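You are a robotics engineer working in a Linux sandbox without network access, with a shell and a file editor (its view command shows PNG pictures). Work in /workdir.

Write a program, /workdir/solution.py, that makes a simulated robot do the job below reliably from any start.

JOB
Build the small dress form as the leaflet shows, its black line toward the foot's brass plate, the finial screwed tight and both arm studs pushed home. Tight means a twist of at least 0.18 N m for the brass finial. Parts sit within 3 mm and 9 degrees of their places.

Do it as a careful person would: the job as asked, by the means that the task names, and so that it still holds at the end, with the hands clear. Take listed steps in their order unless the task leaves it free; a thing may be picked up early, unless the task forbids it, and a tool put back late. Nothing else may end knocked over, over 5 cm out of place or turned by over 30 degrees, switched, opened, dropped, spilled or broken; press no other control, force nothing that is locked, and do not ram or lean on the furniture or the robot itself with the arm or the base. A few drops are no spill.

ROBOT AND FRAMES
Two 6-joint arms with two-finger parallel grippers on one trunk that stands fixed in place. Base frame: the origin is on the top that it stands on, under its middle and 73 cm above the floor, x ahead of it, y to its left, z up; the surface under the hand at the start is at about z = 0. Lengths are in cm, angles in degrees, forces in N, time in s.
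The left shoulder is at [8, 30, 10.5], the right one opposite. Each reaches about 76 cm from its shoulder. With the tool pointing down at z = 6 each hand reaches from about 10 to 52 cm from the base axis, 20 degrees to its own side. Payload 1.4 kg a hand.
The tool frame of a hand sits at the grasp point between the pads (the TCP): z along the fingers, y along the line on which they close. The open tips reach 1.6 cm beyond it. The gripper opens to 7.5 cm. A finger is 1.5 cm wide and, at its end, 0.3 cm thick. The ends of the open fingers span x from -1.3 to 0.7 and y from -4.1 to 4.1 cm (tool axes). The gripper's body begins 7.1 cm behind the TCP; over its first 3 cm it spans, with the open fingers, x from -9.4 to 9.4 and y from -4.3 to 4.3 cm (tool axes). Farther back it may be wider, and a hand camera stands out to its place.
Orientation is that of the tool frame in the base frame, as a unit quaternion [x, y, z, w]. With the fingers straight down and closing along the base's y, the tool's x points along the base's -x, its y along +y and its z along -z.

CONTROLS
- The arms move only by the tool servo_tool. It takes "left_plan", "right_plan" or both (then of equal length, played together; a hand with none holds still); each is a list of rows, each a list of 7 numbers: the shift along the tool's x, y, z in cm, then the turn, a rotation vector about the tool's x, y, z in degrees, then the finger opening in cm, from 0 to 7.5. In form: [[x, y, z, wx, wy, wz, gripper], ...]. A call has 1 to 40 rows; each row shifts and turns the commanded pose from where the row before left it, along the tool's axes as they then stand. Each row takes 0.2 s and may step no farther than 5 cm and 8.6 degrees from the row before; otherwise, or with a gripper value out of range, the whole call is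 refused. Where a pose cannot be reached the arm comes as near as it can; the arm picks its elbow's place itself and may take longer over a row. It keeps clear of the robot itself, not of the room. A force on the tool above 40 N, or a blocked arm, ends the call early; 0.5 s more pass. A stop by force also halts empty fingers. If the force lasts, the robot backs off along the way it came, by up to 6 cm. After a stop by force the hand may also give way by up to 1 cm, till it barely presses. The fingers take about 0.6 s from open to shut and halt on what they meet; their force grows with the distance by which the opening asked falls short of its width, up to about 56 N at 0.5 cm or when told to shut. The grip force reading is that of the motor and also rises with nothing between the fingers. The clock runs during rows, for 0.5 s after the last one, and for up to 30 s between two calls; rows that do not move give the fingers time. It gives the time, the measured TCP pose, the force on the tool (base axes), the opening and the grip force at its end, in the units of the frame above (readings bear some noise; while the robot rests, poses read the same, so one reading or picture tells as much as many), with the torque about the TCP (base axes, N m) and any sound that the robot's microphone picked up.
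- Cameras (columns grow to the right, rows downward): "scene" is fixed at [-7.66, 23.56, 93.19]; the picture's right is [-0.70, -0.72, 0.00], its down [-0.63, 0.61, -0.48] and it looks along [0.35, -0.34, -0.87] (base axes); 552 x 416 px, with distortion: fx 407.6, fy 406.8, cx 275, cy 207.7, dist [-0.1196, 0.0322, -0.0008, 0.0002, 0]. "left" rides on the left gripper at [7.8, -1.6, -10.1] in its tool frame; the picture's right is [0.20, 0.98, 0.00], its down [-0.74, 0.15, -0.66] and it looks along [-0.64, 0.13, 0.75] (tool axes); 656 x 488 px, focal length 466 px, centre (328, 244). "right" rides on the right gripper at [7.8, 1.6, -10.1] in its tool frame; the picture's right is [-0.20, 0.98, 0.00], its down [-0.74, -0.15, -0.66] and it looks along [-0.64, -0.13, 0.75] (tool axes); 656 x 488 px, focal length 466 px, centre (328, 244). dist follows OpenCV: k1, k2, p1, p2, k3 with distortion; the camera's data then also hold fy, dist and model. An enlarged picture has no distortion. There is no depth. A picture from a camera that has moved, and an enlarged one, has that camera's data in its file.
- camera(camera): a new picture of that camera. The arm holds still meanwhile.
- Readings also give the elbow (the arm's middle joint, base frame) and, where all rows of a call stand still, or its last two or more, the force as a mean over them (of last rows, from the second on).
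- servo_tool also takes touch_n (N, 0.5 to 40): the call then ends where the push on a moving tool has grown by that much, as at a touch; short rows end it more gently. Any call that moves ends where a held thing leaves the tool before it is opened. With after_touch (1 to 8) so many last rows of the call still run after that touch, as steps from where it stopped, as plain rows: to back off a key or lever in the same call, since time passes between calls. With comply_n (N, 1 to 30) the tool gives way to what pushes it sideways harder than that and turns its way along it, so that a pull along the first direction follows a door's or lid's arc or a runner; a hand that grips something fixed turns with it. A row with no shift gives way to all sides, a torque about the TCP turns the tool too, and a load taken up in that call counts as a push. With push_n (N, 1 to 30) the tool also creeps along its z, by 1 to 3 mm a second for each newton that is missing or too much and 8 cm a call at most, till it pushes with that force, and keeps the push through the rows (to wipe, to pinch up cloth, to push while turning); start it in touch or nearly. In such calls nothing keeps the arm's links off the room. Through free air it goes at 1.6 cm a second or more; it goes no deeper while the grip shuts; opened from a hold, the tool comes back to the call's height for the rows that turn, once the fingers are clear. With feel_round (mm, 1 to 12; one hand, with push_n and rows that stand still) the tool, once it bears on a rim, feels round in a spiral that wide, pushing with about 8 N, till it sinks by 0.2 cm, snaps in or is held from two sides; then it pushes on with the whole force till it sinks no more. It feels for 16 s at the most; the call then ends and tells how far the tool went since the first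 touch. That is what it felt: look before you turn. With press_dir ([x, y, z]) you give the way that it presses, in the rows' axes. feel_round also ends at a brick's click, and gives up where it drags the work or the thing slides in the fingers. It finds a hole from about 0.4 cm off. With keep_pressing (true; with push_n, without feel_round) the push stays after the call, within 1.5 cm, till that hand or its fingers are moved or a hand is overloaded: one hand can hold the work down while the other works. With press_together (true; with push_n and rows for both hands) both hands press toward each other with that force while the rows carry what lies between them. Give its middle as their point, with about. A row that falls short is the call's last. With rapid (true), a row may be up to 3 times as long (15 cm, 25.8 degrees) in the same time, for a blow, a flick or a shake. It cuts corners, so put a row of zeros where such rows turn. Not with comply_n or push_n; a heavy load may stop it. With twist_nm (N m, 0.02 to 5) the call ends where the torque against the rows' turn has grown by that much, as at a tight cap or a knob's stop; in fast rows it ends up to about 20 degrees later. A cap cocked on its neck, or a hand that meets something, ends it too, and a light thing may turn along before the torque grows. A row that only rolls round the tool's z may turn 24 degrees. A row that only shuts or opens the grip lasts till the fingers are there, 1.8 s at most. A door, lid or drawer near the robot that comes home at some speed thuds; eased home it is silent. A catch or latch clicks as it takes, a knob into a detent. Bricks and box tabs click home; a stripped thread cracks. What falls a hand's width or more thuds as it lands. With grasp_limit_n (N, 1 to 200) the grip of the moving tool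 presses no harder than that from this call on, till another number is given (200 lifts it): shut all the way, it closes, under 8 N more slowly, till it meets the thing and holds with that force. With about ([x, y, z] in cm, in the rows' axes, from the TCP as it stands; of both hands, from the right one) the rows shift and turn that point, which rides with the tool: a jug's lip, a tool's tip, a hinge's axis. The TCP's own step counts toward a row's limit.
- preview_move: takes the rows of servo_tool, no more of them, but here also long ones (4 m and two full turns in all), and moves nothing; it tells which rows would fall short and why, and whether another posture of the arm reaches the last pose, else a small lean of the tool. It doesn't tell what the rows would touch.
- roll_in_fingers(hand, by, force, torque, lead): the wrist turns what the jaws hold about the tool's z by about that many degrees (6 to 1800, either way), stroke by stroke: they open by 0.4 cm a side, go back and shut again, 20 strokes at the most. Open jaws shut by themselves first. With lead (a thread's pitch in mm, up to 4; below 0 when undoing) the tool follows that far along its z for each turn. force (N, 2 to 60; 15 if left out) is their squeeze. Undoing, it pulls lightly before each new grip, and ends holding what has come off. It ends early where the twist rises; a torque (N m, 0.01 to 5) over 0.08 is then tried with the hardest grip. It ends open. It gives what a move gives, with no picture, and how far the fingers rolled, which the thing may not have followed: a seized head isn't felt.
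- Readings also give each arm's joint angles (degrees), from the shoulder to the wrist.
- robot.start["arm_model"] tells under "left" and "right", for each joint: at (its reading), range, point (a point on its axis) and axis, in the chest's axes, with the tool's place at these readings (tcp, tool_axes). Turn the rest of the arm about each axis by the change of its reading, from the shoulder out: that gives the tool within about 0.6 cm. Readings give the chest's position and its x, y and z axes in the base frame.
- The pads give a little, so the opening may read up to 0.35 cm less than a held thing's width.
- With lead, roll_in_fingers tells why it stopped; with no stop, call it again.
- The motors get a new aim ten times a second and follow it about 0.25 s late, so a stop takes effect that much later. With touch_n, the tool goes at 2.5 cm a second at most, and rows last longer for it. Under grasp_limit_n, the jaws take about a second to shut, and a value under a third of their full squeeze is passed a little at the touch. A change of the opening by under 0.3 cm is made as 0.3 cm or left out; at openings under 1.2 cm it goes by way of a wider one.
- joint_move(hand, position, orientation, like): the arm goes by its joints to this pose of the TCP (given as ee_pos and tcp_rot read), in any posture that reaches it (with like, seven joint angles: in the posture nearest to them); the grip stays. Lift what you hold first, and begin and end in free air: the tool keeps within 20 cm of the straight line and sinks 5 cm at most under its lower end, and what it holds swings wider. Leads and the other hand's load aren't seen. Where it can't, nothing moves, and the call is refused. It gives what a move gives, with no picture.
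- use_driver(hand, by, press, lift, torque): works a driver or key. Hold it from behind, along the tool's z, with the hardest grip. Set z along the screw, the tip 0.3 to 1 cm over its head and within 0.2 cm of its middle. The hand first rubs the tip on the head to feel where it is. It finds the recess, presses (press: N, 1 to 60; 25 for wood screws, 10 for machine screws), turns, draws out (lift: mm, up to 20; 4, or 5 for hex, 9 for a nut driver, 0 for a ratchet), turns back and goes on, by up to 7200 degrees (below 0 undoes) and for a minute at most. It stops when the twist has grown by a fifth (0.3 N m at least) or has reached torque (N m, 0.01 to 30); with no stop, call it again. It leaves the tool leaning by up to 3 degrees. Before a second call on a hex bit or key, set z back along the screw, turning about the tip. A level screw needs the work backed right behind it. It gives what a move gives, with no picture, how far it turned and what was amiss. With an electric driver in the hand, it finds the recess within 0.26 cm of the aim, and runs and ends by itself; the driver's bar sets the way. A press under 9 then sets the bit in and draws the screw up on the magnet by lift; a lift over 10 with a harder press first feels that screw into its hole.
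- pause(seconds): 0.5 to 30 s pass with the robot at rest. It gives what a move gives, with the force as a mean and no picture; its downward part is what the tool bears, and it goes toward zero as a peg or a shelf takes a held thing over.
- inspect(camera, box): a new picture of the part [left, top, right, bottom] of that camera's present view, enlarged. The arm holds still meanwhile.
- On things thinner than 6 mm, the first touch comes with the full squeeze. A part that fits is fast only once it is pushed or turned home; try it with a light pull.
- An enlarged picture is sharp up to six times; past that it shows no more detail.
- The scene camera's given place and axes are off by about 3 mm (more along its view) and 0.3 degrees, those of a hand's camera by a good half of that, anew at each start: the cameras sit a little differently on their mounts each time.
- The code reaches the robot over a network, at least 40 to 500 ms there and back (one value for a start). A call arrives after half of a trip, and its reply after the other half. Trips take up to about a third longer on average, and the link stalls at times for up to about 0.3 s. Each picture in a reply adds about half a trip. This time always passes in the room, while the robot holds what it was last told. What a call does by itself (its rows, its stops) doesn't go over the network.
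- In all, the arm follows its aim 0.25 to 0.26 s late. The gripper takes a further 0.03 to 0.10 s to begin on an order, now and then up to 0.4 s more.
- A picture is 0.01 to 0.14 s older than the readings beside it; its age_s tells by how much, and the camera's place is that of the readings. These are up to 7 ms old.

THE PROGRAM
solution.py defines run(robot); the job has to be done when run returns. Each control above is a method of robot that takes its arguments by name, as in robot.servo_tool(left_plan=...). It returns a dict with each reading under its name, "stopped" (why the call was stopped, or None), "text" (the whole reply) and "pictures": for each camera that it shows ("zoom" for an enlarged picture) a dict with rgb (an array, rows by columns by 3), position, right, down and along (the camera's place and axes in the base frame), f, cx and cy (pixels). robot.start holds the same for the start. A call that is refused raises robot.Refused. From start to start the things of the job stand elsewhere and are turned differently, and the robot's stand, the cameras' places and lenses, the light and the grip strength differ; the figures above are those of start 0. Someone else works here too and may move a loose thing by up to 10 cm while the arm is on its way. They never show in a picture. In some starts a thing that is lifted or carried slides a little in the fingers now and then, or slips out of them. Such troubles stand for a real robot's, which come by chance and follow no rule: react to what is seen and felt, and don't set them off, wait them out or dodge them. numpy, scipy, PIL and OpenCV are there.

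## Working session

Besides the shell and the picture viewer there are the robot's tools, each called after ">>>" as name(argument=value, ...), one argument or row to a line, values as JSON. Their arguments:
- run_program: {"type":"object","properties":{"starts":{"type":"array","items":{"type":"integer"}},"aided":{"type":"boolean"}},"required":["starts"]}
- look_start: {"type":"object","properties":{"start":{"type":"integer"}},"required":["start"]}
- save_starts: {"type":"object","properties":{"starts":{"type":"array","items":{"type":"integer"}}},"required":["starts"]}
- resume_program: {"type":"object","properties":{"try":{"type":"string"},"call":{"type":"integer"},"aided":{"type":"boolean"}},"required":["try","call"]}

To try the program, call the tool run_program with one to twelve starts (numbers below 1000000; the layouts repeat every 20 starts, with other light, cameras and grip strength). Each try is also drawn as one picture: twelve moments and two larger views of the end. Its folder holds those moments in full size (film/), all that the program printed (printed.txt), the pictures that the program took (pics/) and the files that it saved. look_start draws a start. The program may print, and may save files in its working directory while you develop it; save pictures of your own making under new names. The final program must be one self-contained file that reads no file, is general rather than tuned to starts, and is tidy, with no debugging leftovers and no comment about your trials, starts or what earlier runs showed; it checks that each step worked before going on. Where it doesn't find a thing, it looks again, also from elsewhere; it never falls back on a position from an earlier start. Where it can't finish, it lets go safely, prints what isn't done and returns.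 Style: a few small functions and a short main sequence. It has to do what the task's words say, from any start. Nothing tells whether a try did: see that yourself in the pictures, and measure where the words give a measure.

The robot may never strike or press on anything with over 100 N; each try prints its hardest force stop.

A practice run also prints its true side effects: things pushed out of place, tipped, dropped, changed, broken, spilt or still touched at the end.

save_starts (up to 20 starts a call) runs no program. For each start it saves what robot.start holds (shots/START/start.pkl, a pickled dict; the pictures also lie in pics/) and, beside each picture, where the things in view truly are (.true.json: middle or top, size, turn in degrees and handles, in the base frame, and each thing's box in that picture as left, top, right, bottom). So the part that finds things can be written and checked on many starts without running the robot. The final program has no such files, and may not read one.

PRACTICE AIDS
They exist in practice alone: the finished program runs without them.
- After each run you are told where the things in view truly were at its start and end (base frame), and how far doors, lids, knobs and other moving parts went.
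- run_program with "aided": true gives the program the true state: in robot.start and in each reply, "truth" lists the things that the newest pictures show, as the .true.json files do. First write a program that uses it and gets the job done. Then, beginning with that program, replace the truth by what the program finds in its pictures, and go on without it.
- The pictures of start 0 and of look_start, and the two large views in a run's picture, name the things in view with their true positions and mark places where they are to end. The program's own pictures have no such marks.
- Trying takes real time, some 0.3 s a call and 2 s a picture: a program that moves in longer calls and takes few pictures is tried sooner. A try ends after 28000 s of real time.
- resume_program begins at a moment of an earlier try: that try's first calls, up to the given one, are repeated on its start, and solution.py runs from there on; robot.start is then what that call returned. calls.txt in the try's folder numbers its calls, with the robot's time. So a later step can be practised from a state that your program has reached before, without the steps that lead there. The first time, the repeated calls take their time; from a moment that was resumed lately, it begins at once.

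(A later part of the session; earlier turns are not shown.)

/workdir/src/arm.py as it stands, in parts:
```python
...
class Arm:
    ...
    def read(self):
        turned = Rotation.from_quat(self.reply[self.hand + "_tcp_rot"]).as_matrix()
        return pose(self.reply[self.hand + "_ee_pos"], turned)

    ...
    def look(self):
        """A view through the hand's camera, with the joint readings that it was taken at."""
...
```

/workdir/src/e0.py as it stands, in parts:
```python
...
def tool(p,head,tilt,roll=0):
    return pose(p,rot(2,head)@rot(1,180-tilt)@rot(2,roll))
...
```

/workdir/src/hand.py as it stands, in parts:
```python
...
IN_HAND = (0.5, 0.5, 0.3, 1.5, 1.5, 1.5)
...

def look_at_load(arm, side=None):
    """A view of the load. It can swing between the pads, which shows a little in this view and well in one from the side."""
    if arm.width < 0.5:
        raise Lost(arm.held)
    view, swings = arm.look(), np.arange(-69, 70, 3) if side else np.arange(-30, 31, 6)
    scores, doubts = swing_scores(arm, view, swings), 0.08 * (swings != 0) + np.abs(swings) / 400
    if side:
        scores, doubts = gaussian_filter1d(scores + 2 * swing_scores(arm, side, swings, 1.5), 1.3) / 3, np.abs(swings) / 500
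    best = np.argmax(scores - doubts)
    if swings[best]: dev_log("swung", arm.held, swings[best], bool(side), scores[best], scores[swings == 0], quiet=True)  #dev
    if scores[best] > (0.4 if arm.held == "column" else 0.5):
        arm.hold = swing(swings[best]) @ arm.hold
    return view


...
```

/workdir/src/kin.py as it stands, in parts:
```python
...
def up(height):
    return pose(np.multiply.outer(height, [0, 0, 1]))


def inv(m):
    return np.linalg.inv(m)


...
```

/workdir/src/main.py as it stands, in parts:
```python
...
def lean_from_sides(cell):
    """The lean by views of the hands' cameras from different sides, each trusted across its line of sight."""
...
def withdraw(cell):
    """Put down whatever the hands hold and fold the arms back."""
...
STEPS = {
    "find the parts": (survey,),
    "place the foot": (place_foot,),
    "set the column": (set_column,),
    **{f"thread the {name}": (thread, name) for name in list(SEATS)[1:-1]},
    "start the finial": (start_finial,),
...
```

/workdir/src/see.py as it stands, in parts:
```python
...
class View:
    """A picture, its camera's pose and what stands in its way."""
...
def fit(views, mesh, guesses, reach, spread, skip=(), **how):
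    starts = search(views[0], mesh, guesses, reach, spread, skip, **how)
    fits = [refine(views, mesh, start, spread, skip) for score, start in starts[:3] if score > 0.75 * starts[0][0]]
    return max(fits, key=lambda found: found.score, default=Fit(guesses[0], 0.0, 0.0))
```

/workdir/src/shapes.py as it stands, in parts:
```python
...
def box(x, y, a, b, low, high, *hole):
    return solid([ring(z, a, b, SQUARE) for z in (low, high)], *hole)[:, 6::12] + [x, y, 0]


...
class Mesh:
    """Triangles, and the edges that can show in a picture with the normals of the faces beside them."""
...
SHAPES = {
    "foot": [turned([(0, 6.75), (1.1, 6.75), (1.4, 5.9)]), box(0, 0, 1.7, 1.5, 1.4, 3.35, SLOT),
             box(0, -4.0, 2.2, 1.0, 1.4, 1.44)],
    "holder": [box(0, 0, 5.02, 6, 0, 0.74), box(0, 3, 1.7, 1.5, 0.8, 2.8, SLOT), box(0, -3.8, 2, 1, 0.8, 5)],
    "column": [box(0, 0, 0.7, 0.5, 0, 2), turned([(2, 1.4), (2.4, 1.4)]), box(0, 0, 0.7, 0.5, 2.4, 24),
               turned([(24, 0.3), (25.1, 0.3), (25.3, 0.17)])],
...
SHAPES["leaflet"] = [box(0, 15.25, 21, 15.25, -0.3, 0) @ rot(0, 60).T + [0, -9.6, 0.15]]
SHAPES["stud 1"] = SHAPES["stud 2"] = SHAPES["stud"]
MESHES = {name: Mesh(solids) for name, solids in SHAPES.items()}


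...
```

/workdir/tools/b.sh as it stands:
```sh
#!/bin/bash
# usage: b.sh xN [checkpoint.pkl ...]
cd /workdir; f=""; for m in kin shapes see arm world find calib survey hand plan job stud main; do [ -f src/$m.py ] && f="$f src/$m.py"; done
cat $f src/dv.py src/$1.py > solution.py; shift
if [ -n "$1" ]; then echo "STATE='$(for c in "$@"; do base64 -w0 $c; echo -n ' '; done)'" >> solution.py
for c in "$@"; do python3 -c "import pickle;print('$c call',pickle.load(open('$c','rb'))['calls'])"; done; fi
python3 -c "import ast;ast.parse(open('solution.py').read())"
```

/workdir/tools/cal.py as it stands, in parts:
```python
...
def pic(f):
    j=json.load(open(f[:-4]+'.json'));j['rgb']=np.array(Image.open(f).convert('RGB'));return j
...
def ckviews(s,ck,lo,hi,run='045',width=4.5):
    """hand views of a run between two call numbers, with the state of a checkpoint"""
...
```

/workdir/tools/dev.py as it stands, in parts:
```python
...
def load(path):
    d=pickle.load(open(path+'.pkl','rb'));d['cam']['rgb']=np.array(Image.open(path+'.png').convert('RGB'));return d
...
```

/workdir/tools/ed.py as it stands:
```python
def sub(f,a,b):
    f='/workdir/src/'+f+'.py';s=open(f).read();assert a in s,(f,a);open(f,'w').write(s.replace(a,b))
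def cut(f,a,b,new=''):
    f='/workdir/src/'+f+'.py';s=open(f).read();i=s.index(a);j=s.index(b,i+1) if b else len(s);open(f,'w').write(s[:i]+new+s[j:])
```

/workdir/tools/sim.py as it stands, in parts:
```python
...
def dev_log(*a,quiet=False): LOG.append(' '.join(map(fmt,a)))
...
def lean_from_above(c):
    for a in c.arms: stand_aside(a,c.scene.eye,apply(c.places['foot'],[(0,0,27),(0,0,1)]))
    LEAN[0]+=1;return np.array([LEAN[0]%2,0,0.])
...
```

View /workdir/v/a.png

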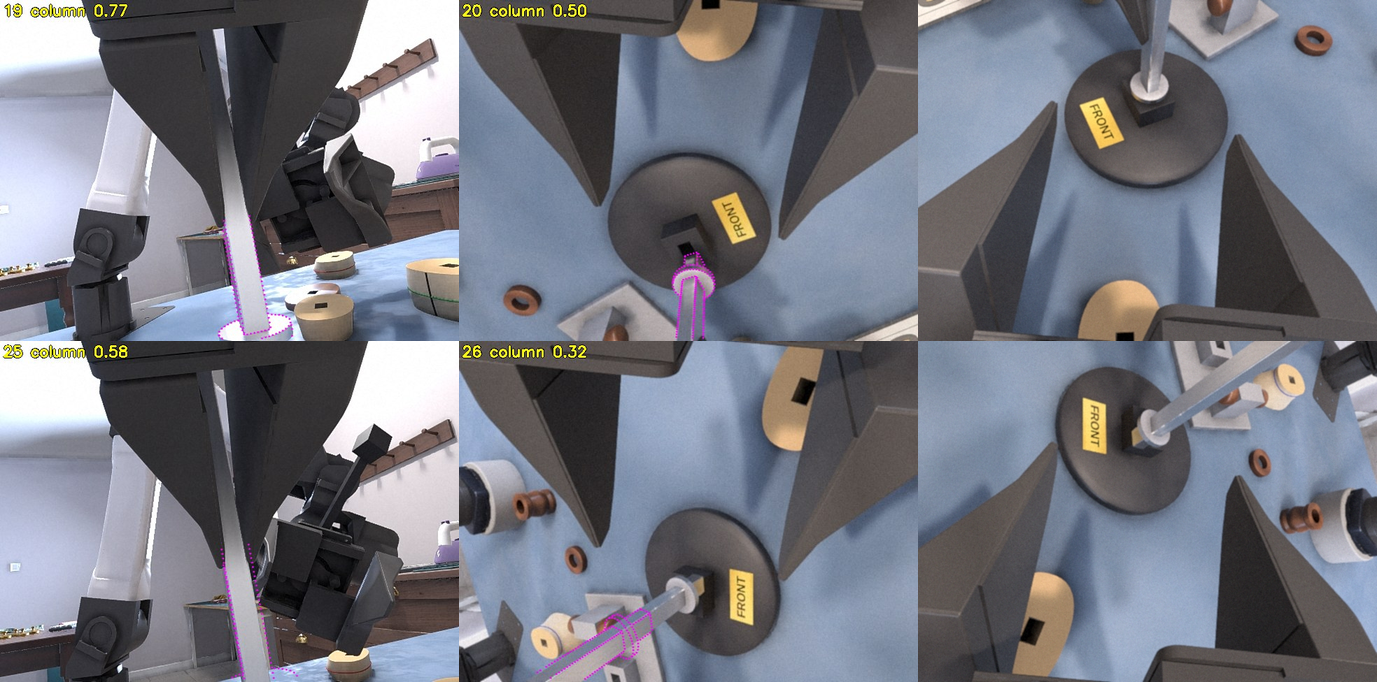

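```bash
cd /workdir && ls runs/054_start190/ck_* | head -20; head -c 600 runs/062_start190/calls.txt; cat src/dv.py | head -100; sed -n 1,60p src/shapes.py
```

```text
runs/054_start190/ck_01.pkl
runs/054_start190/ck_02.pkl
runs/054_start190/ck_03.pkl
runs/054_start190/ck_04.pkl
runs/054_start190/ck_05.pkl
runs/054_start190/ck_06.pkl
runs/054_start190/ck_07.pkl
runs/054_start190/ck_08.pkl
runs/054_start190/ck_09.pkl
runs/054_start190/ck_10.pkl
runs/054_start190/ck_11.pkl
runs/054_start190/ck_12.pkl
runs/054_start190/ck_13.pkl
runs/054_start190/ck_14.pkl
runs/054_start190/ck_15.pkl
runs/054_start190/ck_16.pkl
runs/054_start190/ck_17.pkl
runs/054_start190/ck_18.pkl
runs/054_start190/ck_took_bust.pkl
runs/054_start190/ck_took_column.pkl
1 0.1 s camera
2 0.4 s camera
3 0.6 s camera
4 1.3 s camera
5 1.5 s inspect
6 1.8 s inspect
7 2.0 s inspect
8 2.3 s inspect
9 2.6 s inspect
10 2.8 s inspect
11 3.1 s inspect
12 3.3 s inspect
13 3.6 s inspect
14 3.8 s inspect
15 4.1 s inspect
16 4.5 s inspect
17 4.7 s inspect
18 5.0 s inspect
19 5.3 s inspect
20 5.5 s inspect
21 29.1 s joint_move
22 29.2 s preview_move
23 32.3 s servo_tool
24 33.2 s joint_move
25 33.4 s preview_move
26 36.2 s servo_tool
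27 36.4 s preview_move
28 40.1 s servo_tool
29 43.3 s preview_move
30 50.9 s servo_tool
31 51.1 s camera
32 51.3 s inspect
33 51.6 s inspect
34import pickle,time
from PIL import Image
np.set_printoptions(precision=2,suppress=True,linewidth=200)
NAMES={'black foot':'foot','turned stem':'stem','brass finial':'finial','dress form leaflet':'leaflet','parts holder':'holder'}
def tname(t): return NAMES.get(t['name'],t['name'].replace(' section',''))
def tpose(t):
    n=tname(t);return pose(t['centre'],rot(2,t['yaw']))@pose([0,.2 if n=='bust' else 0,-t['size'][2]/2])
def truths(r): return {tname(t):tpose(t) for t in r.get('truth',[]) if 'stud' not in t['name']}
def tr(r,n): return [(t['centre'],t['yaw'],t['tilt']) for t in r.get('truth',[]) if tname(t)==n]
def extra(r): return [l for l in r['text'].split('\n') if not l.startswith(('left_','right_','chest','t:','left joints','right joints','stops so far'))]
def dev_reply(a):
    e=extra(a.reply)
    if e: dev_log('   !',a.hand,a.reply.get('t'),str(e)[:150],quiet='short' in str(e))
def proj(c,P):
    d=np.asarray(P,float)-c['position'];z=d@c['along'];x=d@c['right']/z;y=d@c['down']/z
    if 'dist' in c:
        k=c['dist'];r2=x*x+y*y;g=1+k[0]*r2+k[1]*r2*r2;x,y=x*g,y*g
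    return np.stack([c['cx']+c['f']*x,c['cy']+c.get('fy',c['f'])*y],-1),z
def snap(robot,name,cam,box=None,**extra):
    r=robot.camera(camera=cam) if box is None else robot.inspect(camera=cam,box=[int(b) for b in box])
    p=r['pictures'][cam if box is None else 'zoom']
    Image.fromarray(p['rgb']).save(name+'.png')
    pickle.dump(dict(cam={k:v for k,v in p.items() if k!='rgb'},r={k:v for k,v in r.items() if k!='pictures'},**extra),open(name+'.pkl','wb'))
    return r
def mount0(h):
    s=1 if h=='right' else -1
    M=np.array([[-.2*s,.98,0],[-.74,-.15*s,-.66],[-.64,-.13*s,.755]]).T
    return pose([7.8,1.6*s,-10.1],Rotation.from_matrix(M).as_matrix())
def draw(view,items,im=None,skip=None):
    im=view.rgb.copy() if im is None else im
    for mesh,P,col,*sk in items:
        pts=visible_outline(view,mesh,P,sk)[0]
        for u in view.project(pts): cv2.circle(im,tuple((u*16).round().astype(int)),14,col,-1,cv2.LINE_AA,4)
    return im
def label(im,s): cv2.putText(im,s,(4,22),0,0.7,(0,0,0),4);cv2.putText(im,s,(4,22),0,0.7,(255,255,0),2);return im
def dev_view(a,v): pass
def save_view(name,v,**extra):
    Image.fromarray(v.rgb).save(name+'.png',compress_level=1);pickle.dump(dict({k:x for k,x in v.__dict__.items() if k not in('rgb','blocked')},**extra),open(name+'.pkl','wb'))
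def load_view(name):
    v=View.__new__(View);v.__dict__.update(pickle.load(open(name+'.pkl','rb')));v.rgb=np.array(Image.open(name+'.png').convert('RGB'));v.blocked=None;return v
OPT=[]
def dev_options(o): OPT.append(sorted(o,key=lambda x:-x[1].score))
def fmt(a): return f'{a:.2f}' if isinstance(a,(float,np.floating)) else str(a)
def dev_log(*a,quiet=False):
    s=' '.join(map(fmt,a));open('log.txt','a').write(s+'\n')
    if not quiet and str(a[0]) not in('sight',' cost','mount'): print(s)
PV=["every row is in reach"]
def dev_preview(a,r):
    k=''.join(c for c in r['text'] if not c.isdigit())
    if k not in PV: PV.append(k);print('PREVIEW',{k:v for k,v in r.items() if k not in('truth',)})
NF=[0]
def dev_fit(view,name,f,mesh=None,skip=None):
    NF[0]+=1;im=view.rgb.copy();pts=visible_outline(view,mesh or MESHES[name],f.pose,skip or (name,))[0]
    for u in view.project(pts): cv2.circle(im,tuple((u*16).round().astype(int)),12,(255,0,255),-1,cv2.LINE_AA,4)
    Image.fromarray(label(im[::-1,::-1].copy(),f'{NF[0]} {name} {f.score:.2f}')).save(f'f{NF[0]:03}.jpg',quality=88)
TRUE={};RAW={};CALLS=[0];STATE=None
class Spy:
    def __init__(s,robot): s.r=robot;s.start=robot.start;s.Refused=robot.Refused;s.note(robot.start)
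    def note(s,r):
        TRUE.update(truths(r));RAW.update({tname(t):t for t in r.get('truth',[])})
    def __getattr__(s,k):
        def g(**kw):
            CALLS[0]+=1;r=getattr(s.r,k)(**kw);s.note(r);return r
        return g
KEEP=('errors','mount','given_mount','held','hold','load','weight','bias','force','command','posture','opening','barred','doubt')
def checkpoint(c,tag):
    st=dict(calls=CALLS[0],cell={k:v for k,v in c.__dict__.items() if k not in('robot','left','right','arms','scene')},arms=[{k:getattr(a,k) for k in KEEP} for a in c.arms],reply={k:v for k,v in c.left.reply.items() if k!='pictures'})
    pickle.dump(st,open(f'ck_{tag.replace(" ","_")}.pkl','wb'));dev_log('CK',tag,CALLS[0],c.left.reply['t'],quiet=True)
def start(robot):
    r=Spy(robot)
    if STATE is None: return Cell(r)
    import base64;S=[pickle.loads(base64.b64decode(x)) for x in STATE.split()];S=[x for x in S if np.abs(np.r_[x['reply']['left_ee_pos'],x['reply']['right_ee_pos']]-np.r_[robot.start['left_ee_pos'],robot.start['right_ee_pos']]).max()<.5]
    if not S:
        assert robot.start['t']<1;return Cell(r)
    st=S[0];CALLS[0]=st['calls'];r.start=st['reply'];c=Cell(r)
    c.places.update(st['cell'].pop('places'));c.__dict__.update(st['cell'])
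    for a,d in zip(c.arms,st['arms']): a.doubt=0;a.__dict__.update(d)
    return c
def truly(c,*names,cams=('scene','right','left')):
    o={}
    for cam in cams:
        for t in c.robot.camera(camera=cam).get('truth',[]):
            if tname(t) in names: o.setdefault(tname(t),(t['centre'],t['yaw'],t['tilt']))
        if len(o)==len(names): break
    return o
def true_studs(c):
    if not RAW: return
    T=[t for cam in ('right','left') for t in c.robot.camera(camera=cam).get('truth',[])];S=[t for t in T if tname(t)=='shoulder']
    if S: return sorted({(*((np.array(t['centre'])-S[0]['centre'])@rot(2,S[0]['yaw'])).round(2).tolist(),t['tilt']) for t in T if 'stud' in t['name'] and t['centre'][2]>10}),S[0]['centre'],S[0]['tilt']
NT=[0]
def dev_trouble(c,t):
    import traceback
    NT[0]+=1;dev_log('TROUBLE',NT[0],CALLS[0],c.left.reply['t'],t,'<',' '.join(f.name for f in traceback.extract_tb(t.__traceback__)[1:]))
    for cam in('scene','left','right'): snap(c.robot,f't{NT[0]}{cam}',cam)
    if NT[0]>=MAXT: raise SystemExit
MAXT=14
def dev_end(c): pass


# ---------------------------------------------------------------- shapes

SLICES = ("hem plate", "hip", "waist", "rib", "bust", "shoulder")
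LINED = SLICES[1:]
ROUND = ("stem", "neck", "neck plate", "finial")
LOOSE = (*SLICES, *ROUND)
STUDS = ("stud 1", "stud 2")
SQUARE, OVAL = 200, 2.33
SLOT, BORE = (0.75, 0.55, SQUARE), (0.9, 0.9, 2)
# The body of the form: height, half length, depth to the front (the black line, at -y) and to the back.
BODY = [(0, 4.26, 2.6, 3.0), (1.5, 4.36, 2.7, 3.1), (2.7, 4.23, 2.66, 2.94), (3.6, 4.0, 2.6, 2.7),
        (5.2, 3.33, 2.29, 2.15), (6.0, 3.0, 2.0, 1.95), (6.8, 3.12, 2.18, 2.05), (7.8, 3.33, 2.37, 2.15),
        (8.8, 3.6, 2.68, 2.33), (9.6, 3.75, 2.95, 2.42), (10.1, 3.86, 3.28, 2.45), (10.6, 3.97, 3.1, 2.42),
        (11.4, 4.2, 2.7, 2.4), (13.0, 4.64, 2.03, 2.22), (13.9, 4.43, 1.66, 1.85), (14.4, 3.34, 1.5, 1.6),
        (14.8, 1.68, 1.4, 1.4)]


def ring(z, a, b, power, back=None):
    angle = np.linspace(0, 2 * np.pi, 48, endpoint=False)
    x, y = np.cos(angle), np.sin(angle)
    radius = (np.abs(x)**power + np.abs(y)**power)**(-1 / power)
    return np.c_[a * radius * x, np.where(y > 0, back or b, b) * radius * y, np.full(48, z)]


def solid(rings, hole=None):
    """Rings of points from bottom to top, closed at the ends or by a hole down their middle."""
    ends = [ring(r[0, 2], *hole) if hole else ring(0, 0.001, 0.001, 2) + r.mean(0) for r in (rings[-1], rings[0])]
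    return np.array([*rings, *ends])


def box(x, y, a, b, low, high, *hole):
    return solid([ring(z, a, b, SQUARE) for z in (low, high)], *hole)[:, 6::12] + [x, y, 0]


def turned(profile, *hole):
    return solid([ring(z, radius, radius, 2) for z, radius in profile], *hole)


def section(low, high, ends=9.0):
    """The slice of the body between two heights, cut flat at its ends."""
    return solid([ring(z - low, a, front, OVAL, back).clip([-ends, -9, -9], [ends, 9, 9])
                  for z, a, front, back in BODY if low <= z <= high], SLOT)


class Mesh:
    """Triangles, and the edges that can show in a picture with the normals of the faces beside them."""

    def __init__(self, solids):
        self.count = min(200 + 200 * len(solids), 1500)
        triangles, edges = [], []
        for a in solids:
            b, d = np.roll(a, -1, 1), np.roll(a, -1, 0)
            c = np.roll(b, -1, 0)
            normal = np.cross(c - a, d - b)
            normal /= np.linalg.norm(normal, axis=-1, keepdims=True) + 1e-12
            triangles += [np.stack(corners, 2).reshape(-1, 3, 3) for corners in ((a, b, c), (a, c, d))]
            edges += [np.stack([a, end, normal, np.roll(normal, 1, k)], 2).reshape(-1, 4, 3)
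                      for k, end in enumerate((b, d))]
```

```bash
cd /workdir && cp runs/054_start190/ck_took_column.pkl runs/062_start190/ && cp runs/054_start190/ck_took_column.pkl runs/061_start190/ 2>/dev/null; cat > /tmp/t1.py <<'E'
exec(open('/workdir/tools/cal.py').read())
def dev_fit(*a): pass
TIP = Mesh([*SHAPES["column"][:2], box(0, 0, 0.7, 0.5, 2.4, 5)])
def twoviews(s,run,ck='took_column'):
    d=f'/workdir/runs/{run}_start{s}';st=pickle.load(open(f'{d}/ck_{ck}.pkl','rb'));h='left' if st['arms'][0]['held'] else 'right';oh='right' if h=='left' else 'left'
    for n,c,a,v in ckviews(s,ck,None,st['calls']+400,run,1.0):
        if a.hand!=h: continue
        o=a.other;f=f'{d}/pics/{n-1:03}_{oh}.png'
        if not os.path.exists(f): f=f'{d}/pics/{n+1:03}_{oh}.png'
        if not os.path.exists(f): continue
        a.held='column'
        p=pic(f);T=View(p).camera@inv(o.given_mount)
        o.reply=a.reply=dict(a.reply,**{oh+'_ee_pos':T[:3,3],oh+'_tcp_rot':Rotation.from_matrix(T[:3,:3]).as_quat(),oh+'_grip_width':7.5})
        own=a.look();c.robot.camera=lambda camera:dict(pictures={oh:p});yield n,c,a,own,o.look()
for s,run in ((190,'062'),(191,'059'),(196,'058')):
  if not os.path.exists(f'/workdir/runs/{run}_start{s}/ck_took_column.pkl'): continue
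  for k,(n,c,a,own,side) in enumerate(twoviews(s,run)):
    if k>13: break
    sl=np.arange(1.5,-10,-1.5)
    F=[fit([side],TIP,[a.tool@a.hold@up(by)],1.2,IN_HAND,('column',)) for by in sl]
    print(s,n,np.array([f.score for f in F]).round(2),np.array([f.seen for f in F]).round(1),(F[np.argmax([f.score for f in F])].pose-a.tool@a.hold)[:3,3].round(1),flush=True)
E
timeout 500 python3 -u /tmp/t1.py
```

```text
190 334 [0.29 0.5  0.53 0.23 0.19 0.24 0.53 0.  ] [0.8 0.9 0.9 1.  0.9 0.8 0.3 0. ] [ 0.4 -1.  -0.9]
190 350 [0.32 0.47 0.4  0.21 0.   0.   0.   0.  ] [1.  0.9 0.7 0.4 0.  0.  0.  0. ] [ 0.1 -0.2  0. ]
190 355 [0.28 0.48 0.4  0.26 0.32 0.   0.   0.  ] [1.  0.9 0.8 0.4 0.1 0.  0.  0. ] [ 0.  -0.  -0.1]
190 374 [0.32 0.5  0.42 0.19 0.24 0.26 0.   0.  ] [1.  1.  1.  0.8 0.5 0.2 0.  0. ] [ 0.3 -0.2 -0.1]
190 378 [0.34 0.47 0.44 0.21 0.31 0.31 0.   0.  ] [1.  1.  1.  0.9 0.3 0.2 0.  0. ] [ 0.3 -0.1 -0.2]
190 399 [0.34 0.48 0.43 0.2  0.23 0.49 0.   0.  ] [1.  1.  0.9 0.8 0.5 0.2 0.  0. ] [-0.6 -0.6 -5.6]
190 403 [0.29 0.44 0.47 0.21 0.26 0.46 0.   0.  ] [1.  1.  1.  0.9 0.7 0.3 0.  0. ] [ 0.3 -0.8 -0.9]
190 424 [0.3  0.51 0.43 0.23 0.28 0.   0.   0.  ] [1.  0.9 0.9 0.4 0.1 0.  0.  0. ] [ 0.1 -0.1 -0.1]
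190 440 [0.27 0.31 0.24 0.25 0.44 0.48 0.36 0.21] [0.9 1.  1.  1.  1.  1.  0.8 0.8] [-0.1 -0.1 -5.7]
190 461 [0.12 0.12 0.13 0.12 0.13 0.12 0.12 0.11] [0.9 0.9 1.  1.  1.  1.  1.  0.9] [ 1.5  0.5 -1.9]
190 465 [0.14 0.15 0.13 0.16 0.14 0.12 0.14 0.13] [1.  1.  1.  1.  1.  0.9 0.8 0.3] [ 0.8  0.5 -3.1]
190 486 [0.1  0.11 0.13 0.12 0.13 0.11 0.08 0.08] [1. 1. 1. 1. 1. 1. 1. 1.] [ 0.2  1.3 -1.6]
190 496 [0.13 0.14 0.25 0.   0.   0.   0.   0.  ] [0.7 0.6 0.3 0.  0.  0.  0.  0. ] [ 0.3 -1.3 -1.2]
190 499 [0.15 0.14 0.23 0.   0.   0.   0.   0.  ] [0.7 0.6 0.3 0.  0.  0.  0.  0. ] [ 0.3 -1.3 -1.2]
196 261 [0.27 0.44 0.47 0.2  0.23 0.15 0.38 0.  ] [1.  1.  1.  1.  0.8 0.5 0.3 0. ] [ 0.4 -0.7 -1. ]
196 282 [0.35 0.49 0.46 0.27 0.   0.   0.   0.2 ] [1.  0.8 0.8 0.3 0.  0.  0.  0.1] [-0.6 -0.4 -0.2]
196 293 [0.08 0.12 0.1  0.23 0.17 0.   0.   0.4 ] [0.9 0.9 0.9 0.2 0.2 0.  0.  0.1] [ 0.5  1.7 -9.2]
```

```bash
cd /workdir && cat > /tmp/e.py <<'E'
exec(open('tools/ed.py').read())
sub('shapes','''SHAPES["stud 1"] = SHAPES["stud 2"] = SHAPES["stud"]
''','''SHAPES["stud 1"] = SHAPES["stud 2"] = SHAPES["stud"]
SHAPES["column end"] = [*SHAPES["column"][:2], box(0, 0, 0.7, 0.5, 2.4, 5)]
''')
sub('hand','''def look_at_load(arm, side=None):''','''def note_slide(arm, side):
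    """The column can slide down between the pads, which shows only at its lower end."""
    slides = np.arange(0, 10, 1.5)
    fits = [fit([side], MESHES["column end"], [arm.tool @ arm.hold @ up(-by)], 1.2, IN_HAND, ("column",)) for by in slides]
    scores = np.array([found.score * (found.seen > 0.6 or by < 2) for found, by in zip(fits, slides)])
    if scores.max() > max(scores[:2].max() + 0.1, 0.38):
        dev_log("SLID", slides[scores.argmax()], scores)  #dev
        arm.hold = arm.hold @ up(-slides[scores.argmax()])


def look_at_load(arm, side=None):''')
sub('hand','''    view, swings = arm.look(), np.arange(-69, 70, 3) if side else np.arange(-30, 31, 6)
''','''    if side and arm.held == "column":
        note_slide(arm, side)
    view, swings = arm.look(), np.arange(-69, 70, 3) if side else np.arange(-30, 31, 6)
''')
E
python3 /tmp/e.py; grep -n "MESHES\b" src/*.py | grep -v "src/x\|src/dv\|MESHES\[" ; grep -n "SHAPES" src/{world,find,calib,survey,plan,stud,arm}.py; cat src/world.py
```

```text
src/shapes.py:123:MESHES = {name: Mesh(solids) for name, solids in SHAPES.items()}
src/survey.py:26:        self.meshes = {**MESHES, **{name: joined(group) for name, group in groups.items()}}
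src/find.py:114:    front = SHAPES[name][0][:-2, 36]


# ---------------------------------------------------------------- the work cell

MAST = np.array([(-0.3 * max(z - 8, 0), 0, z, 5.5 if z < 9 else 3) for z in range(2, 66, 3)])
TABLE_CELLS = np.array([(x, y, 1.0) for x in range(2, 69, 6) for y in range(-66, 67, 6)
                        if 7 < np.hypot(x - 6, abs(y) - 30) < 64 and np.hypot(x, y) > 6])


class Cell:
    """The robot's arms, its scene camera and where the things are believed to be."""

    def __init__(self, robot):
        self.robot, self.places = robot, {}
        self.top, self.holder_place, self.fallen, self.twists = None, None, set(), []
        self.left, self.right = self.arms = [Arm(robot, hand, self.places) for hand in ("left", "right")]
        self.left.other, self.right.other = self.right, self.left
        self.scene = View(robot.camera(camera="scene")["pictures"]["scene"], self.blocked)

    def blocked(self, eye, points, skip):
        hidden = near_sight_lines(eye, points, MAST[:, :3], MAST[:, 3]).any(0)
        return hidden | self.left.hides(eye, points) | self.right.hides(eye, points) | behind_things(
            self.places, eye, points, skip)

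    def overview(self, points, zoom=5):
        """One large scene picture, put together from enlarged tiles round the points at one exposure."""
        wide = View(self.robot.camera(camera="scene")["pictures"]["scene"], self.blocked)
        size, view = np.array(wide.rgb.shape[1::-1]), copy(wide)
        view.f, view.centre, view.bend = zoom * view.f, 0.56 * zoom * size, (0, 0)
        view.rgb = np.zeros((*(2 * view.centre[::-1]).astype(int), 3), np.uint8)
        around = (points[:, None] + [(x, y, z) for x in (-6, 6) for y in (-6, 6) for z in (-1, 3)]).reshape(-1, 3)
        for tile in np.unique(wide.project(around[wide.frames(around)]) // (size / zoom), axis=0):
            corners = np.clip([tile * size / zoom - 9, (tile + 1) * size / zoom + 9], 0, size).astype(int)
            part = View(self.robot.inspect(camera="scene", box=corners.ravel().tolist())["pictures"]["zoom"])
            pixels = RANDOM.uniform(0.1, 0.9, (2000, 2)) * size
            before = sample(wide.rgb, wide.project(part.on_level(pixels, 0)))
            gain = np.median((before + 1.0) / (sample(part.rgb, pixels) + 1.0), 0)
            ratio = view.f / part.f
            cv2.warpAffine((part.rgb * gain).clip(0, 255).astype(np.uint8),
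                           np.c_[ratio * np.eye(2), view.centre - ratio * part.centre],
                           view.rgb.shape[1::-1], view.rgb, borderMode=cv2.BORDER_TRANSPARENT)
        return view


def rise(arm):
    """Straight up from the start pose with narrow fingers, as tall things may stand close by."""
    arm.opening, start, azimuth = 1.0, arm.aim, arm.posture[0]
    pivot, tilts, legs = apply(start, [0.6, 0, -8])[0], np.arange(0, 60, 0.5), []
    for height in range(2, 21, 2):
        swings = rot(2, azimuth) @ rot(1, -tilts) @ rot(2, -azimuth)
        tools = pose(pivot + [0, 0, height], swings) @ pose(-pivot) @ start
        legs.append((tools[np.argmax(arm.joints(tools)[1] > 2)], 0, 1))
    arm.go(*legs)


def stand_aside(arm, eye, points):
    """Take a high posture that hides few of the points from the eye."""
    outward = 1 if arm.hand == "left" else -1
    postures = np.array([(outward * yaw, *bends, 0, 0) for yaw in range(0, 136, 15)
                         for bends in ((-72, 150, 5), (-45, 105, 15), (-20, 110, 60), (20, 70, 70), (45, 75, 0))], float)
    postures = postures[arm.room(postures) > 3]
    hidden = [arm.hides(eye, points, q).sum() + np.abs(q - arm.posture).max() / 100 for q in postures]
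    if hidden:
        arm.travel(arm.tool_at(postures[np.argmin(hidden)]))


def rest(arm):
    """Fold an arm back, out of the other one's way."""
    outward = 1 if arm.hand == "left" else -1
    postures = np.array([(outward * yaw, -50, 120, 10, 0, 0) for yaw in (25, 45, 5, 70, -10, 100, 125)], float)
    posture = postures[np.argmax(arm.room(postures, alone=True) > 4)]
    if np.abs(posture - arm.posture).max() > 5:
        arm.travel(arm.tool_at(posture))
```

```bash
cd /workdir && cat src/plan.py src/survey.py
```

```text
# ---------------------------------------------------------------- choosing grips and spots

GRIP_HEIGHTS = {"foot": 3.4, "stem": 2.6, "finial": 2.4, "hip": 2.2, "bust": 2.1, "rib": 2.2, "hem plate": 1.72,
                "neck plate": 1.72}
PIN = 1.6
# A stud as it lies: the origin under its head, x along its pin and z up.
LYING = pose([0, 0, PIN], np.array([[0, 0, -1], [0, -1, 0], [-1, 0, 0]]))


def grasp_of(name, heading, tilt, lean=0, behind=0.0, height=None):
    """A tool pose in a thing's frame, with the pads across its middle or some way behind that."""
    height = height or GRIP_HEIGHTS.get(name, 1.9) + (BLOCKS[name][0][3] + 1) * abs(np.sin(np.radians(lean)))
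    back = rot(2, heading)[:, 0] * (behind + np.sin(np.radians(tilt)))
    return tool_pose([0, BLOCKS[name][0][1], height] - back, heading, tilt, lean)


def stud_grasp(heading, tilt):
    """A grasp of a lying stud's head with the fingers kept behind its underside."""
    tool = tool_pose([0, 0, 0], heading, tilt)
    outline = apply(tool, np.vstack([np.linspace((0.63, 0, 1.5), (0.74, 0, -1.35)),
                                     np.linspace((-0.45, 0, 1.5), (-2.72, 0, -1.35))]))
    height = -apply(tool, [0.1, 0, 1.5])[0, 2] - 0.1 - 0.6 * np.cos(np.radians(tilt))
    ahead = outline[outline[:, 2] + height < 1.3, 0].max()
    return LYING @ pose([-ahead - 0.3, 0, height]) @ tool


def stud_grips(arm, heading, tilt, cost):
    """A grasp of a stud, rolled more or less about its axis."""
    return [Grip(arm, pose(rotation=rot(2, roll)) @ stud_grasp(heading, tilt), 4.5, cost + abs(roll) / 100)
            for roll in range(-45, 46, 15)]


def headings_of(name):
    return range(0, 360, 30 if name in ROUND else 180 if name in SLICES else 90)


def symmetries(name):
    step = 360 if name in (*LINED, *STUDS) else 15 if name in ROUND else 180
    return pose(rotation=rot(2, np.arange(0, 360, step)))


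def opening_for(name):
    return 6.0 if name == "foot" else min(2 * BLOCKS[name][0][3] + 2.5, 7.5)


def table_grips(cell, name):
    if toppled(name, cell.places[name]):
        frame = inv(resting(name, (0, 0, 0), 0, pitch_for(name, cell.places[name])))
        return [Grip(arm, frame @ grasp_of(name, heading, tilt, height=height), opening_for(name) + 0.5, 1 + heading % 180 / 90)
                for arm in cell.arms for heading in (0, 90, 180, 270)
                for tilt, height in ((0, 1.9), (20, 1.8), (35, 1.7), (46, 1.65), (-25, 1.8))]
    if name in STUDS:
        slants = (0, 56), (0, 45), (0, 30), (180, -15), (180, 0)
        by_its_ends = [backed(LYING @ tool_pose([0.2, 0, 0], heading, tilt), 0.9) for heading in (90, -90) for tilt in (0, 20, 40)]
        return [grip for arm in cell.arms for slant in slants for grip in stud_grips(arm, *slant, 1)] + [
            Grip(arm, grasp, 4.5, 2.5) for arm in cell.arms for grasp in by_its_ends]
    if name == "holder":
        return [Grip(arm, pose([0, y, 0]) @ grasp_of(name, heading, tilt, height=height), opening, 1 + abs(tilt) / 100)
                for y, height, opening, headings in ((3, 2.9, 5.5, (0, 90, 180, 270)), (-3.8, 4.2, 4.2, (90, 270)))
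                for arm in cell.arms for heading in headings for tilt in (0, 20, 40, -25)]
    slants = [(tilt, 0) for tilt in (0, 20, 40, 47, -25)]
    if name in (*LINED, "finial"):
        slants += [(tilt, lean) for tilt in (0, 35) for lean in (-8, 8)]
    return [Grip(arm, grasp_of(name, heading, tilt, lean), opening_for(name), 1 + abs(tilt) / 100 + abs(lean) / 6)
            for arm in cell.arms for heading in headings_of(name) for tilt, lean in slants]


def strain(arm, tools, opening, skip, least=0.3):
    """How awkward each row of tool poses is; infinite where one is out of reach or meets something."""
    q, reach = arm.joints(tools)
    reach, room = reach.min(1), np.zeros(len(tools))
    good = reach > 4
    if good.any():
        room[good] = arm.room(q[good].reshape(-1, 6), opening, skip, low=True, alone=True).reshape(good.sum(), -1).min(1)
    return np.where(room > least, (1 - reach / 15).clip(0) + (1 - reach / 90) / 10 + (1 - room / 1.5).clip(0), np.inf)


def moving_with(name):
    return (name, *STUDS) if name == "holder" else (name,)


def grip_cost(grip, name, places, skip=()):
    tools = places @ grip.grasp
    stages = np.stack([tools, backed(tools, 3), backed(tools), up(6) @ tools], 1)
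    tips = apply(tools, [(0, -grip.opening / 2, 1.5), (0, grip.opening / 2, 1.5)])[..., 2].min(-1)
    return np.where(tips > 0, grip.cost, np.inf) + strain(grip.arm, stages, grip.opening, skip or moving_with(name))


def putting_cost(grip, name, places):
    return grip_cost(grip._replace(grasp=unrolled(name, grip.grasp)), name, places)


def taking_costs(cell, name, places):
    return np.min([grip_cost(grip, name, places) for grip in table_grips(cell, name)], 0)


def taking_cost(cell, name):
    return taking_costs(cell, name, cell.places[name][None])[0]


def on_top(cell, points, margin=3):
    """Whether points lie well inside the part of the table that the things themselves stood on."""
    return np.array([cv2.pointPolygonTest(cell.top, tuple(point[:2]), True) > margin for point in points])


def free_spots(cell, name, pitch, count=250):
    spots = np.c_[RANDOM.uniform((12, -50), (50, 50), (4000, 2)), np.zeros(4000)]
    spots = spots[on_top(cell, spots, 9 if name in (*STUDS, "holder") else 3)]
    girth = np.hypot(*MESHES[name].edges[:, 0, :2].T).max()
    spots = spots[free_space(cell.places, spots, moving_with(name)) > max(girth, 2.5) + 1.5][:count]
    return resting(name, spots, RANDOM.uniform(0, 360, len(spots)), pitch)


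def next_move(cell, name, spots, ends):
    """The grip and spot that begin the easiest way over the table to a spot with a low end cost.

    The first spot is where the thing stands; None means that it had best stay there."""
    grips = table_grips(cell, name)
    costs = np.array([np.r_[grip_cost(grip, name, spots[:1]), putting_cost(grip, name, spots[1:])] for grip in grips]) / 2
    remaining = ends
    for _ in range(4):
        onward = (costs + remaining)[:, 1:]
        remaining = np.minimum(ends, (costs + onward.min(1, keepdims=True)).min(0))
    if np.isinf(remaining[0]):
        raise OutOfReach(f"no way to take the {name}")
    best = (costs[:, 0] + onward.min(1)).argmin()
    dev_log("move", name, grips[best].arm.hand, grips[best].cost, remaining[0], ends[0], spots[1 + onward[best].argmin()][:2, 3], quiet=True)  #dev
    return (grips[best], spots[1 + onward[best].argmin()]) if remaining[0] < ends[0] else None


def best_drag(cell, name):
    """The easiest way to slide a thing to where it can be taken: its cost, the arm, its pose and the shift."""
    place, (_, _, length, _, _, _, _), top = cell.places[name], BLOCKS[name][0], BLOCKS[name][-1][6]
    shifts = np.array([far * rot(2, way)[:, 0] for far in (5, 9, 13, 18) for way in range(0, 360, 15)])
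    path = place[:3, 3] + shifts[:, None] * np.linspace(0, 1, 10)[:, None]
    clear = free_space(cell.places, path, (name,))
    shifts = shifts[(clear.min(1) > min(clear[0, 0] - 0.2, length + 0.5)) & on_top(cell, path[:, -1])]
    best = np.inf, None, None, None
    if len(shifts):
        ends = taking_costs(cell, name, pose(shifts) @ place) + np.linalg.norm(shifts, axis=1) / 40
        heading, tilt = np.mgrid[0:360:15, -30:51:10].reshape(2, -1)
        tools = backed(tool_pose(place[:3, 3] + [0, 0, top - 0.2], heading, tilt), 1.6)
        for shift, end in zip(shifts[ends.argsort()[:6]], np.sort(ends)):
            for arm in cell.arms:
                stages = np.stack([backed(tools), tools, pose(shift / 2) @ tools, pose(shift) @ backed(tools, 0.1)], 1)
                costs = end + strain(arm, stages, 0, (name,)) + np.abs(tilt) / 60
                best = min(best, (costs.min(), arm, tools[costs.argmin()], shift), key=lambda option: option[0])
    return best


def drag(cell, name):
    """Slide a thing out of an awkward corner with shut fingertips in its hole; returns whether that was done."""
    upright_with_hole = name in LOOSE[:-1] and pitch_of(cell.places[name]) < 45
    awkward = taking_cost(cell, name) if upright_with_hole else 0
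    cost, arm, tool, shift = best_drag(cell, name) if awkward > 2.6 else (np.inf,) * 4
    if not cost < awkward + 0.5:
        return False
    dev_log("drag", name, arm.hand, awkward, cost, shift, quiet=True)  #dev
    before = cell.places[name]
    rest(arm.other)
    arm.jaws(0)
    arm.travel(backed(tool))
    locate(arm, name)
    tool = pose((cell.places[name] - before)[:3, 3]) @ tool
    arm.settle(backed(tool, 3), up(0.7) @ tool, 0.18)
    arm.go((tool, 0, 3), (tool, (0, 0, -3), 3), (pose(shift) @ tool, (0, 0, -3), 24))
    cell.places[name] = pose((arm.tool - tool)[:3, 3] * [1, 1, 0]) @ cell.places[name]
    arm.go((up(1) @ arm.aim, 0, 5), (up(1) @ backed(arm.aim, 5), 0, 5))
    locate(arm, name)
    return True


def bring(cell, name, end_cost, targets=()):
    """Hand a thing over the table until its place has a low end cost."""
    for _ in range(7):
        place = cell.places[name]
        spots = np.array([place, *targets, *free_spots(cell, name, pitch_for(name, place))])
        ends = end_cost(spots)
        if ends[0] < ends.min() + 1:
            return
        if not drag(cell, name):
            move = next_move(cell, name, spots, ends)
            if move is None:
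                return
            take(move[0], name)
            set_down(*move)
    raise Trouble(f"the {name} does not get to a good place")


def present(cell, name, grips):
    """Move the holder if a part in it cannot be taken where it stands."""
    def costs(spots, skip):
        places = [spots @ RACKED[name] @ by for by in symmetries(name)]
        return np.min([grip_cost(grip, name, at, skip) for grip in grips for at in places], 0)

    def end_cost(spots):
        if costs(spots[:1], (name,))[0] < np.inf:
            return np.zeros(len(spots))
        return np.r_[np.inf, costs(spots[1:], ("holder", *RACKED)) + gap(spots[0], spots[1:])[0] / 20]

    bring(cell, "holder", end_cost)


def look_over(cell, name):
    """See from close by, across its axis, which way up a fallen thing has come to rest."""
    place = cell.places[name]
    steep = 5 * (1 - abs(place[2, 2]))
    arm = vantage(cell.arms, name, middle_of(name, place),
                  lambda sights: 4 * np.abs(sights @ place[:3, 2]) + steep * (1 + sights[:, 2]))
    if arm:
        view = arm.look()
        fits = [identify(view, cell.places, name, MESHES[name], middle_of(name, place), pitch) for pitch in PITCHES[name]]
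        found = max(fits, key=lambda found: found.score - 0.025 * toppled(name, found.pose))
        dev_fit(view, name, found)  #dev
        dev_log("look over", NF[0], name, np.array([f.score for f in fits]), truly(cell, name) if RAW else "", quiet=True)  #dev
        if found.score < 0.44:
            raise Lost(name)
        cell.places[name] = perch(cell.places, name, middle_of(name, found.pose)) @ settled(name, found.pose)
    return pitch_of(cell.places[name])


def stand_up(cell, name):
    """Turn a fallen thing over, most of a quarter turn at a time; it tips the rest of the way by itself."""
    for _ in range(5):
        pitch = look_over(cell, name)
        if not toppled(name, cell.places[name]):
            return cell.fallen.discard(name)
        if name in LINED:
            break
        leaning = [spot for by in (68, 78) for spot in free_spots(cell, name, pitch - by, 300)]
        bring(cell, name, lambda spots: np.where(pitch_of(spots) < pitch - 60, pitch_of(spots) / 30, np.inf), leaning)
    raise Trouble(f"the {name} has fallen over and cannot be stood up")


# ---------------------------------------------------------------- looking round

STANDING = ("foot", "holder", *LOOSE)
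NEIGHBOURHOOD = np.array([(x, y, 1.7) for x in range(-15, 16, 3) for y in range(-15, 16, 3) if np.hypot(x, y) < 15])


class Missing(Trouble):
    """A search of the whole table has not turned a thing up."""


def clear_in(view, points):
    """Whether a view shows the table all round each point."""
    around = points[:, None] + [(x, y, 0) for x in (-3, 0, 3) for y in (-3, 0, 3)]
    return view.shows(around.reshape(-1, 3)).reshape(-1, 9).all(1)


class Search:
    """Looks for things, each given with what rides on it; meanwhile the arms keep off the places not yet seen."""

    def __init__(self, cell, groups, likely=TABLE_CELLS, tipped=()):
        self.cell, self.groups, self.seen = cell, groups, []
        self.unseen = self.likely = likely
        self.kinds = [*((name, 0) for name in STANDING), *tipped]
        self.meshes = {**MESHES, **{name: joined(group) for name, group in groups.items()}}

    @property
    def missing(self):
        return [name for name in self.groups if name not in self.cell.places]

    def forget(self, names):
        for member in [member for name in names for member in self.groups[name]]:
            self.cell.places.pop(member, None)

    def enter(self, view, names, seen, steep=0.0):
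        """Add a view's sightings to those so far, and give each thing the best one that no other has claimed."""
        places = self.cell.places
        self.forget(names)
        for name, found in sightings(view, places, self.meshes, self.kinds):
            if found.score > 0.48 and unit(view.eye - found.pose[:3, 3])[2] > steep:
                seen.append((name, found))
                dev_log("seen", name, found.score, found.pose[:3, 3], quiet=True)  #dev
        for name, found in sorted(seen, key=lambda item: -item[1].score):
            place = perch(places, name, middle_of(name, found.pose)) @ settled(name, found.pose)
            if name in names and name not in places and free_space(places, middle_of(name, place)) > 0.35:
                put(places, self.groups[name], place)

    def cross_off(self, done):
        self.unseen = self.unseen[~done & (free_space(self.cell.places, self.unseen) > 0.25)]
        roomy = (free_space(self.cell.places, self.unseen) > 4) & (free_space({}, self.unseen) > 12)
        tops = np.where(roomy & any("column" in self.groups[name] for name in self.missing), 26, 3)
        for arm in self.cell.arms:
            arm.hazards = np.c_[self.unseen[:, :2], tops] if self.missing else []

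    def from_above(self):
        shown = self.cell.scene.shows(self.unseen)
        if shown.any():
            self.enter(self.cell.overview(self.unseen[shown]), self.groups, self.seen)
        self.cross_off(clear_in(self.cell.scene, self.unseen))

    def from_above_again(self, rounds=3):
        for _ in range(rounds):
            if self.missing:
                for arm in self.cell.arms:
                    stand_aside(arm, self.cell.scene.eye, self.unseen[~self.cell.scene.shows(self.unseen)])
                self.from_above()

    def from_hands(self, looks=24):
        for look in range(looks):
            if not self.missing:
                return
            arm = self.cell.arms[look // 2 % 2]
            rest(arm.other)
            tools = viewpoints(arm)
            among = cdist(self.unseen, [place[:3, 3] for place in arm.places.values()]).min(1, initial=99)
            worth = np.exp(-among / 15) / (1 + 4 * self.cell.scene.shows(self.unseen))
            tools = tools[np.argsort(in_frame(arm, tools, self.unseen, steep=0.55) @ worth)[-20:]]
            hidden = [behind_things(arm.places, eye, self.unseen, ()) for eye in (tools @ arm.mount)[:, :3, 3]]
            covered = in_frame(arm, tools, self.unseen, steep=0.55) > hidden
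            if not covered.any():
                self.unseen = self.unseen if look % 4 else self.likely
                continue
            best = (covered @ worth).argmax()
            arm.travel(tools[best])
            arm.jaws(7.5)
            self.enter(arm.look(), self.missing, [], steep=0.42)
            dev_log("hand search", arm.hand, len(self.unseen), covered[best].sum(), self.missing, quiet=True)  #dev
            self.cross_off(covered[best])


def survey(cell):
    """Find everything and calibrate both arms."""
    if "leaflet" not in cell.places:
        leaflet = find_leaflet(cell.scene)
        if leaflet.score < 0.5:
            raise Trouble("cannot find the leaflet")
        cell.places["leaflet"] = leaflet.pose
    hunt = Search(cell, {name: {name: np.eye(4), **(RACKED if name == "holder" else {})} for name in STANDING})
    hunt.from_above()
    for arm in cell.arms:
        if arm.mount is None and arm.width > 7:
            arm.anchor()
            rise(arm)
    hunt.from_above_again()
    dev_log("missing", hunt.missing, quiet=True)  #dev
    if len(hunt.missing) == len(STANDING):
        raise Trouble("cannot find any of the parts")
    for arm in cell.arms:
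        if arm.doubt:
            rest(arm.other)
            calibrate(arm)
    hunt.from_hands()
    if hunt.missing:
        raise Missing("cannot find: " + ", ".join(hunt.missing))
    corners = [place[:2, 3] for place in cell.places.values()] + [base[:2] for base in BASE.values()]
    cell.top, cell.holder_place = cv2.convexHull(np.array(corners, "f4")), cell.places["holder"]


def company(places, name):
    """The things that sit together with this one on the holder or the foot, each as it sits on the first."""
    group = [name]
    for carrier, members in (("holder", RACKED), ("foot", (*SEATS, *STUDS))):
        if carrier in places:
            offsets = {other: (places[other] - places[carrier])[:3, 3] for other in members if other in places}
            riders = [other for other, (x, y, z) in offsets.items()
                      if np.hypot(x, y) < 5.8 and z > (0.6 if other == "column" else 3.2)]
            group = [carrier, *riders] if name in (carrier, *riders) else group
    return {member: inv(places[group[0]]) @ places[member] for member in group}


def put(places, group, place):
    places.update({member: place @ at for member, at in group.items()})


def find_again(cell, name):
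    """Look for a thing that has left its place, nearby first."""
    group = company(cell.places, name)
    name, before = next(iter(group)), {member: cell.places[member] for member in group}
    tipped = [(name, pitch) for pitch in PITCHES[name] if 0 < pitch < 180 + (name in (*cell.fallen, *STUDS))]
    try:
        for near, looks in ((before[name][:3, 3] * [1, 1, 0] + NEIGHBOURHOOD, 6), (TABLE_CELLS, 20)):
            for arm in cell.arms:
                stand_aside(arm, cell.scene.eye, near)
            hunt = Search(cell, {name: group}, near, tipped)
            hunt.forget([name])
            hunt.from_above()
            hunt.from_hands(looks)
            if not hunt.missing:
                if pitch_of(cell.places[name]) > 45:
                    cell.fallen.add(name)
                if name == "holder" and name not in cell.fallen:
                    cell.holder_place = cell.places[name]
                dev_log("found again", name, cell.places[name][:3, 3], pitch_of(cell.places[name]))  #dev
                return
        raise Missing(f"cannot find the {name}")
    finally:
        cell.places.update({**before, **cell.places})
        for arm in cell.arms:
            arm.hazards = []
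```

```bash
cd /workdir && cat > src/x27.py <<'E'
def dev_end(cell):
    if len(cell.done)==len(STEPS):
        try:
            a=lean_from_above(cell);b=lean_from_sides(cell);dev_log('LEANS',a,b)
        except Exception as e: dev_log('LEANS failed',repr(e))
        withdraw(cell)
E
tools/b.sh x27 && cat tools/all.py && (time timeout 560 python3 -u tools/all.py 11 | tail -15)
```

```text
import sys
exec(open('/workdir/tools/sim.py').read())
for s in map(int,sys.argv[1:]): simrun(s)
11 ['site 6.63 [22.  0.] -84.00'] moves neck finial foot hip waist rib t 1536 cpu [4] 226
real	3m45.866s
user	3m42.554s
sys	0m1.248s
```

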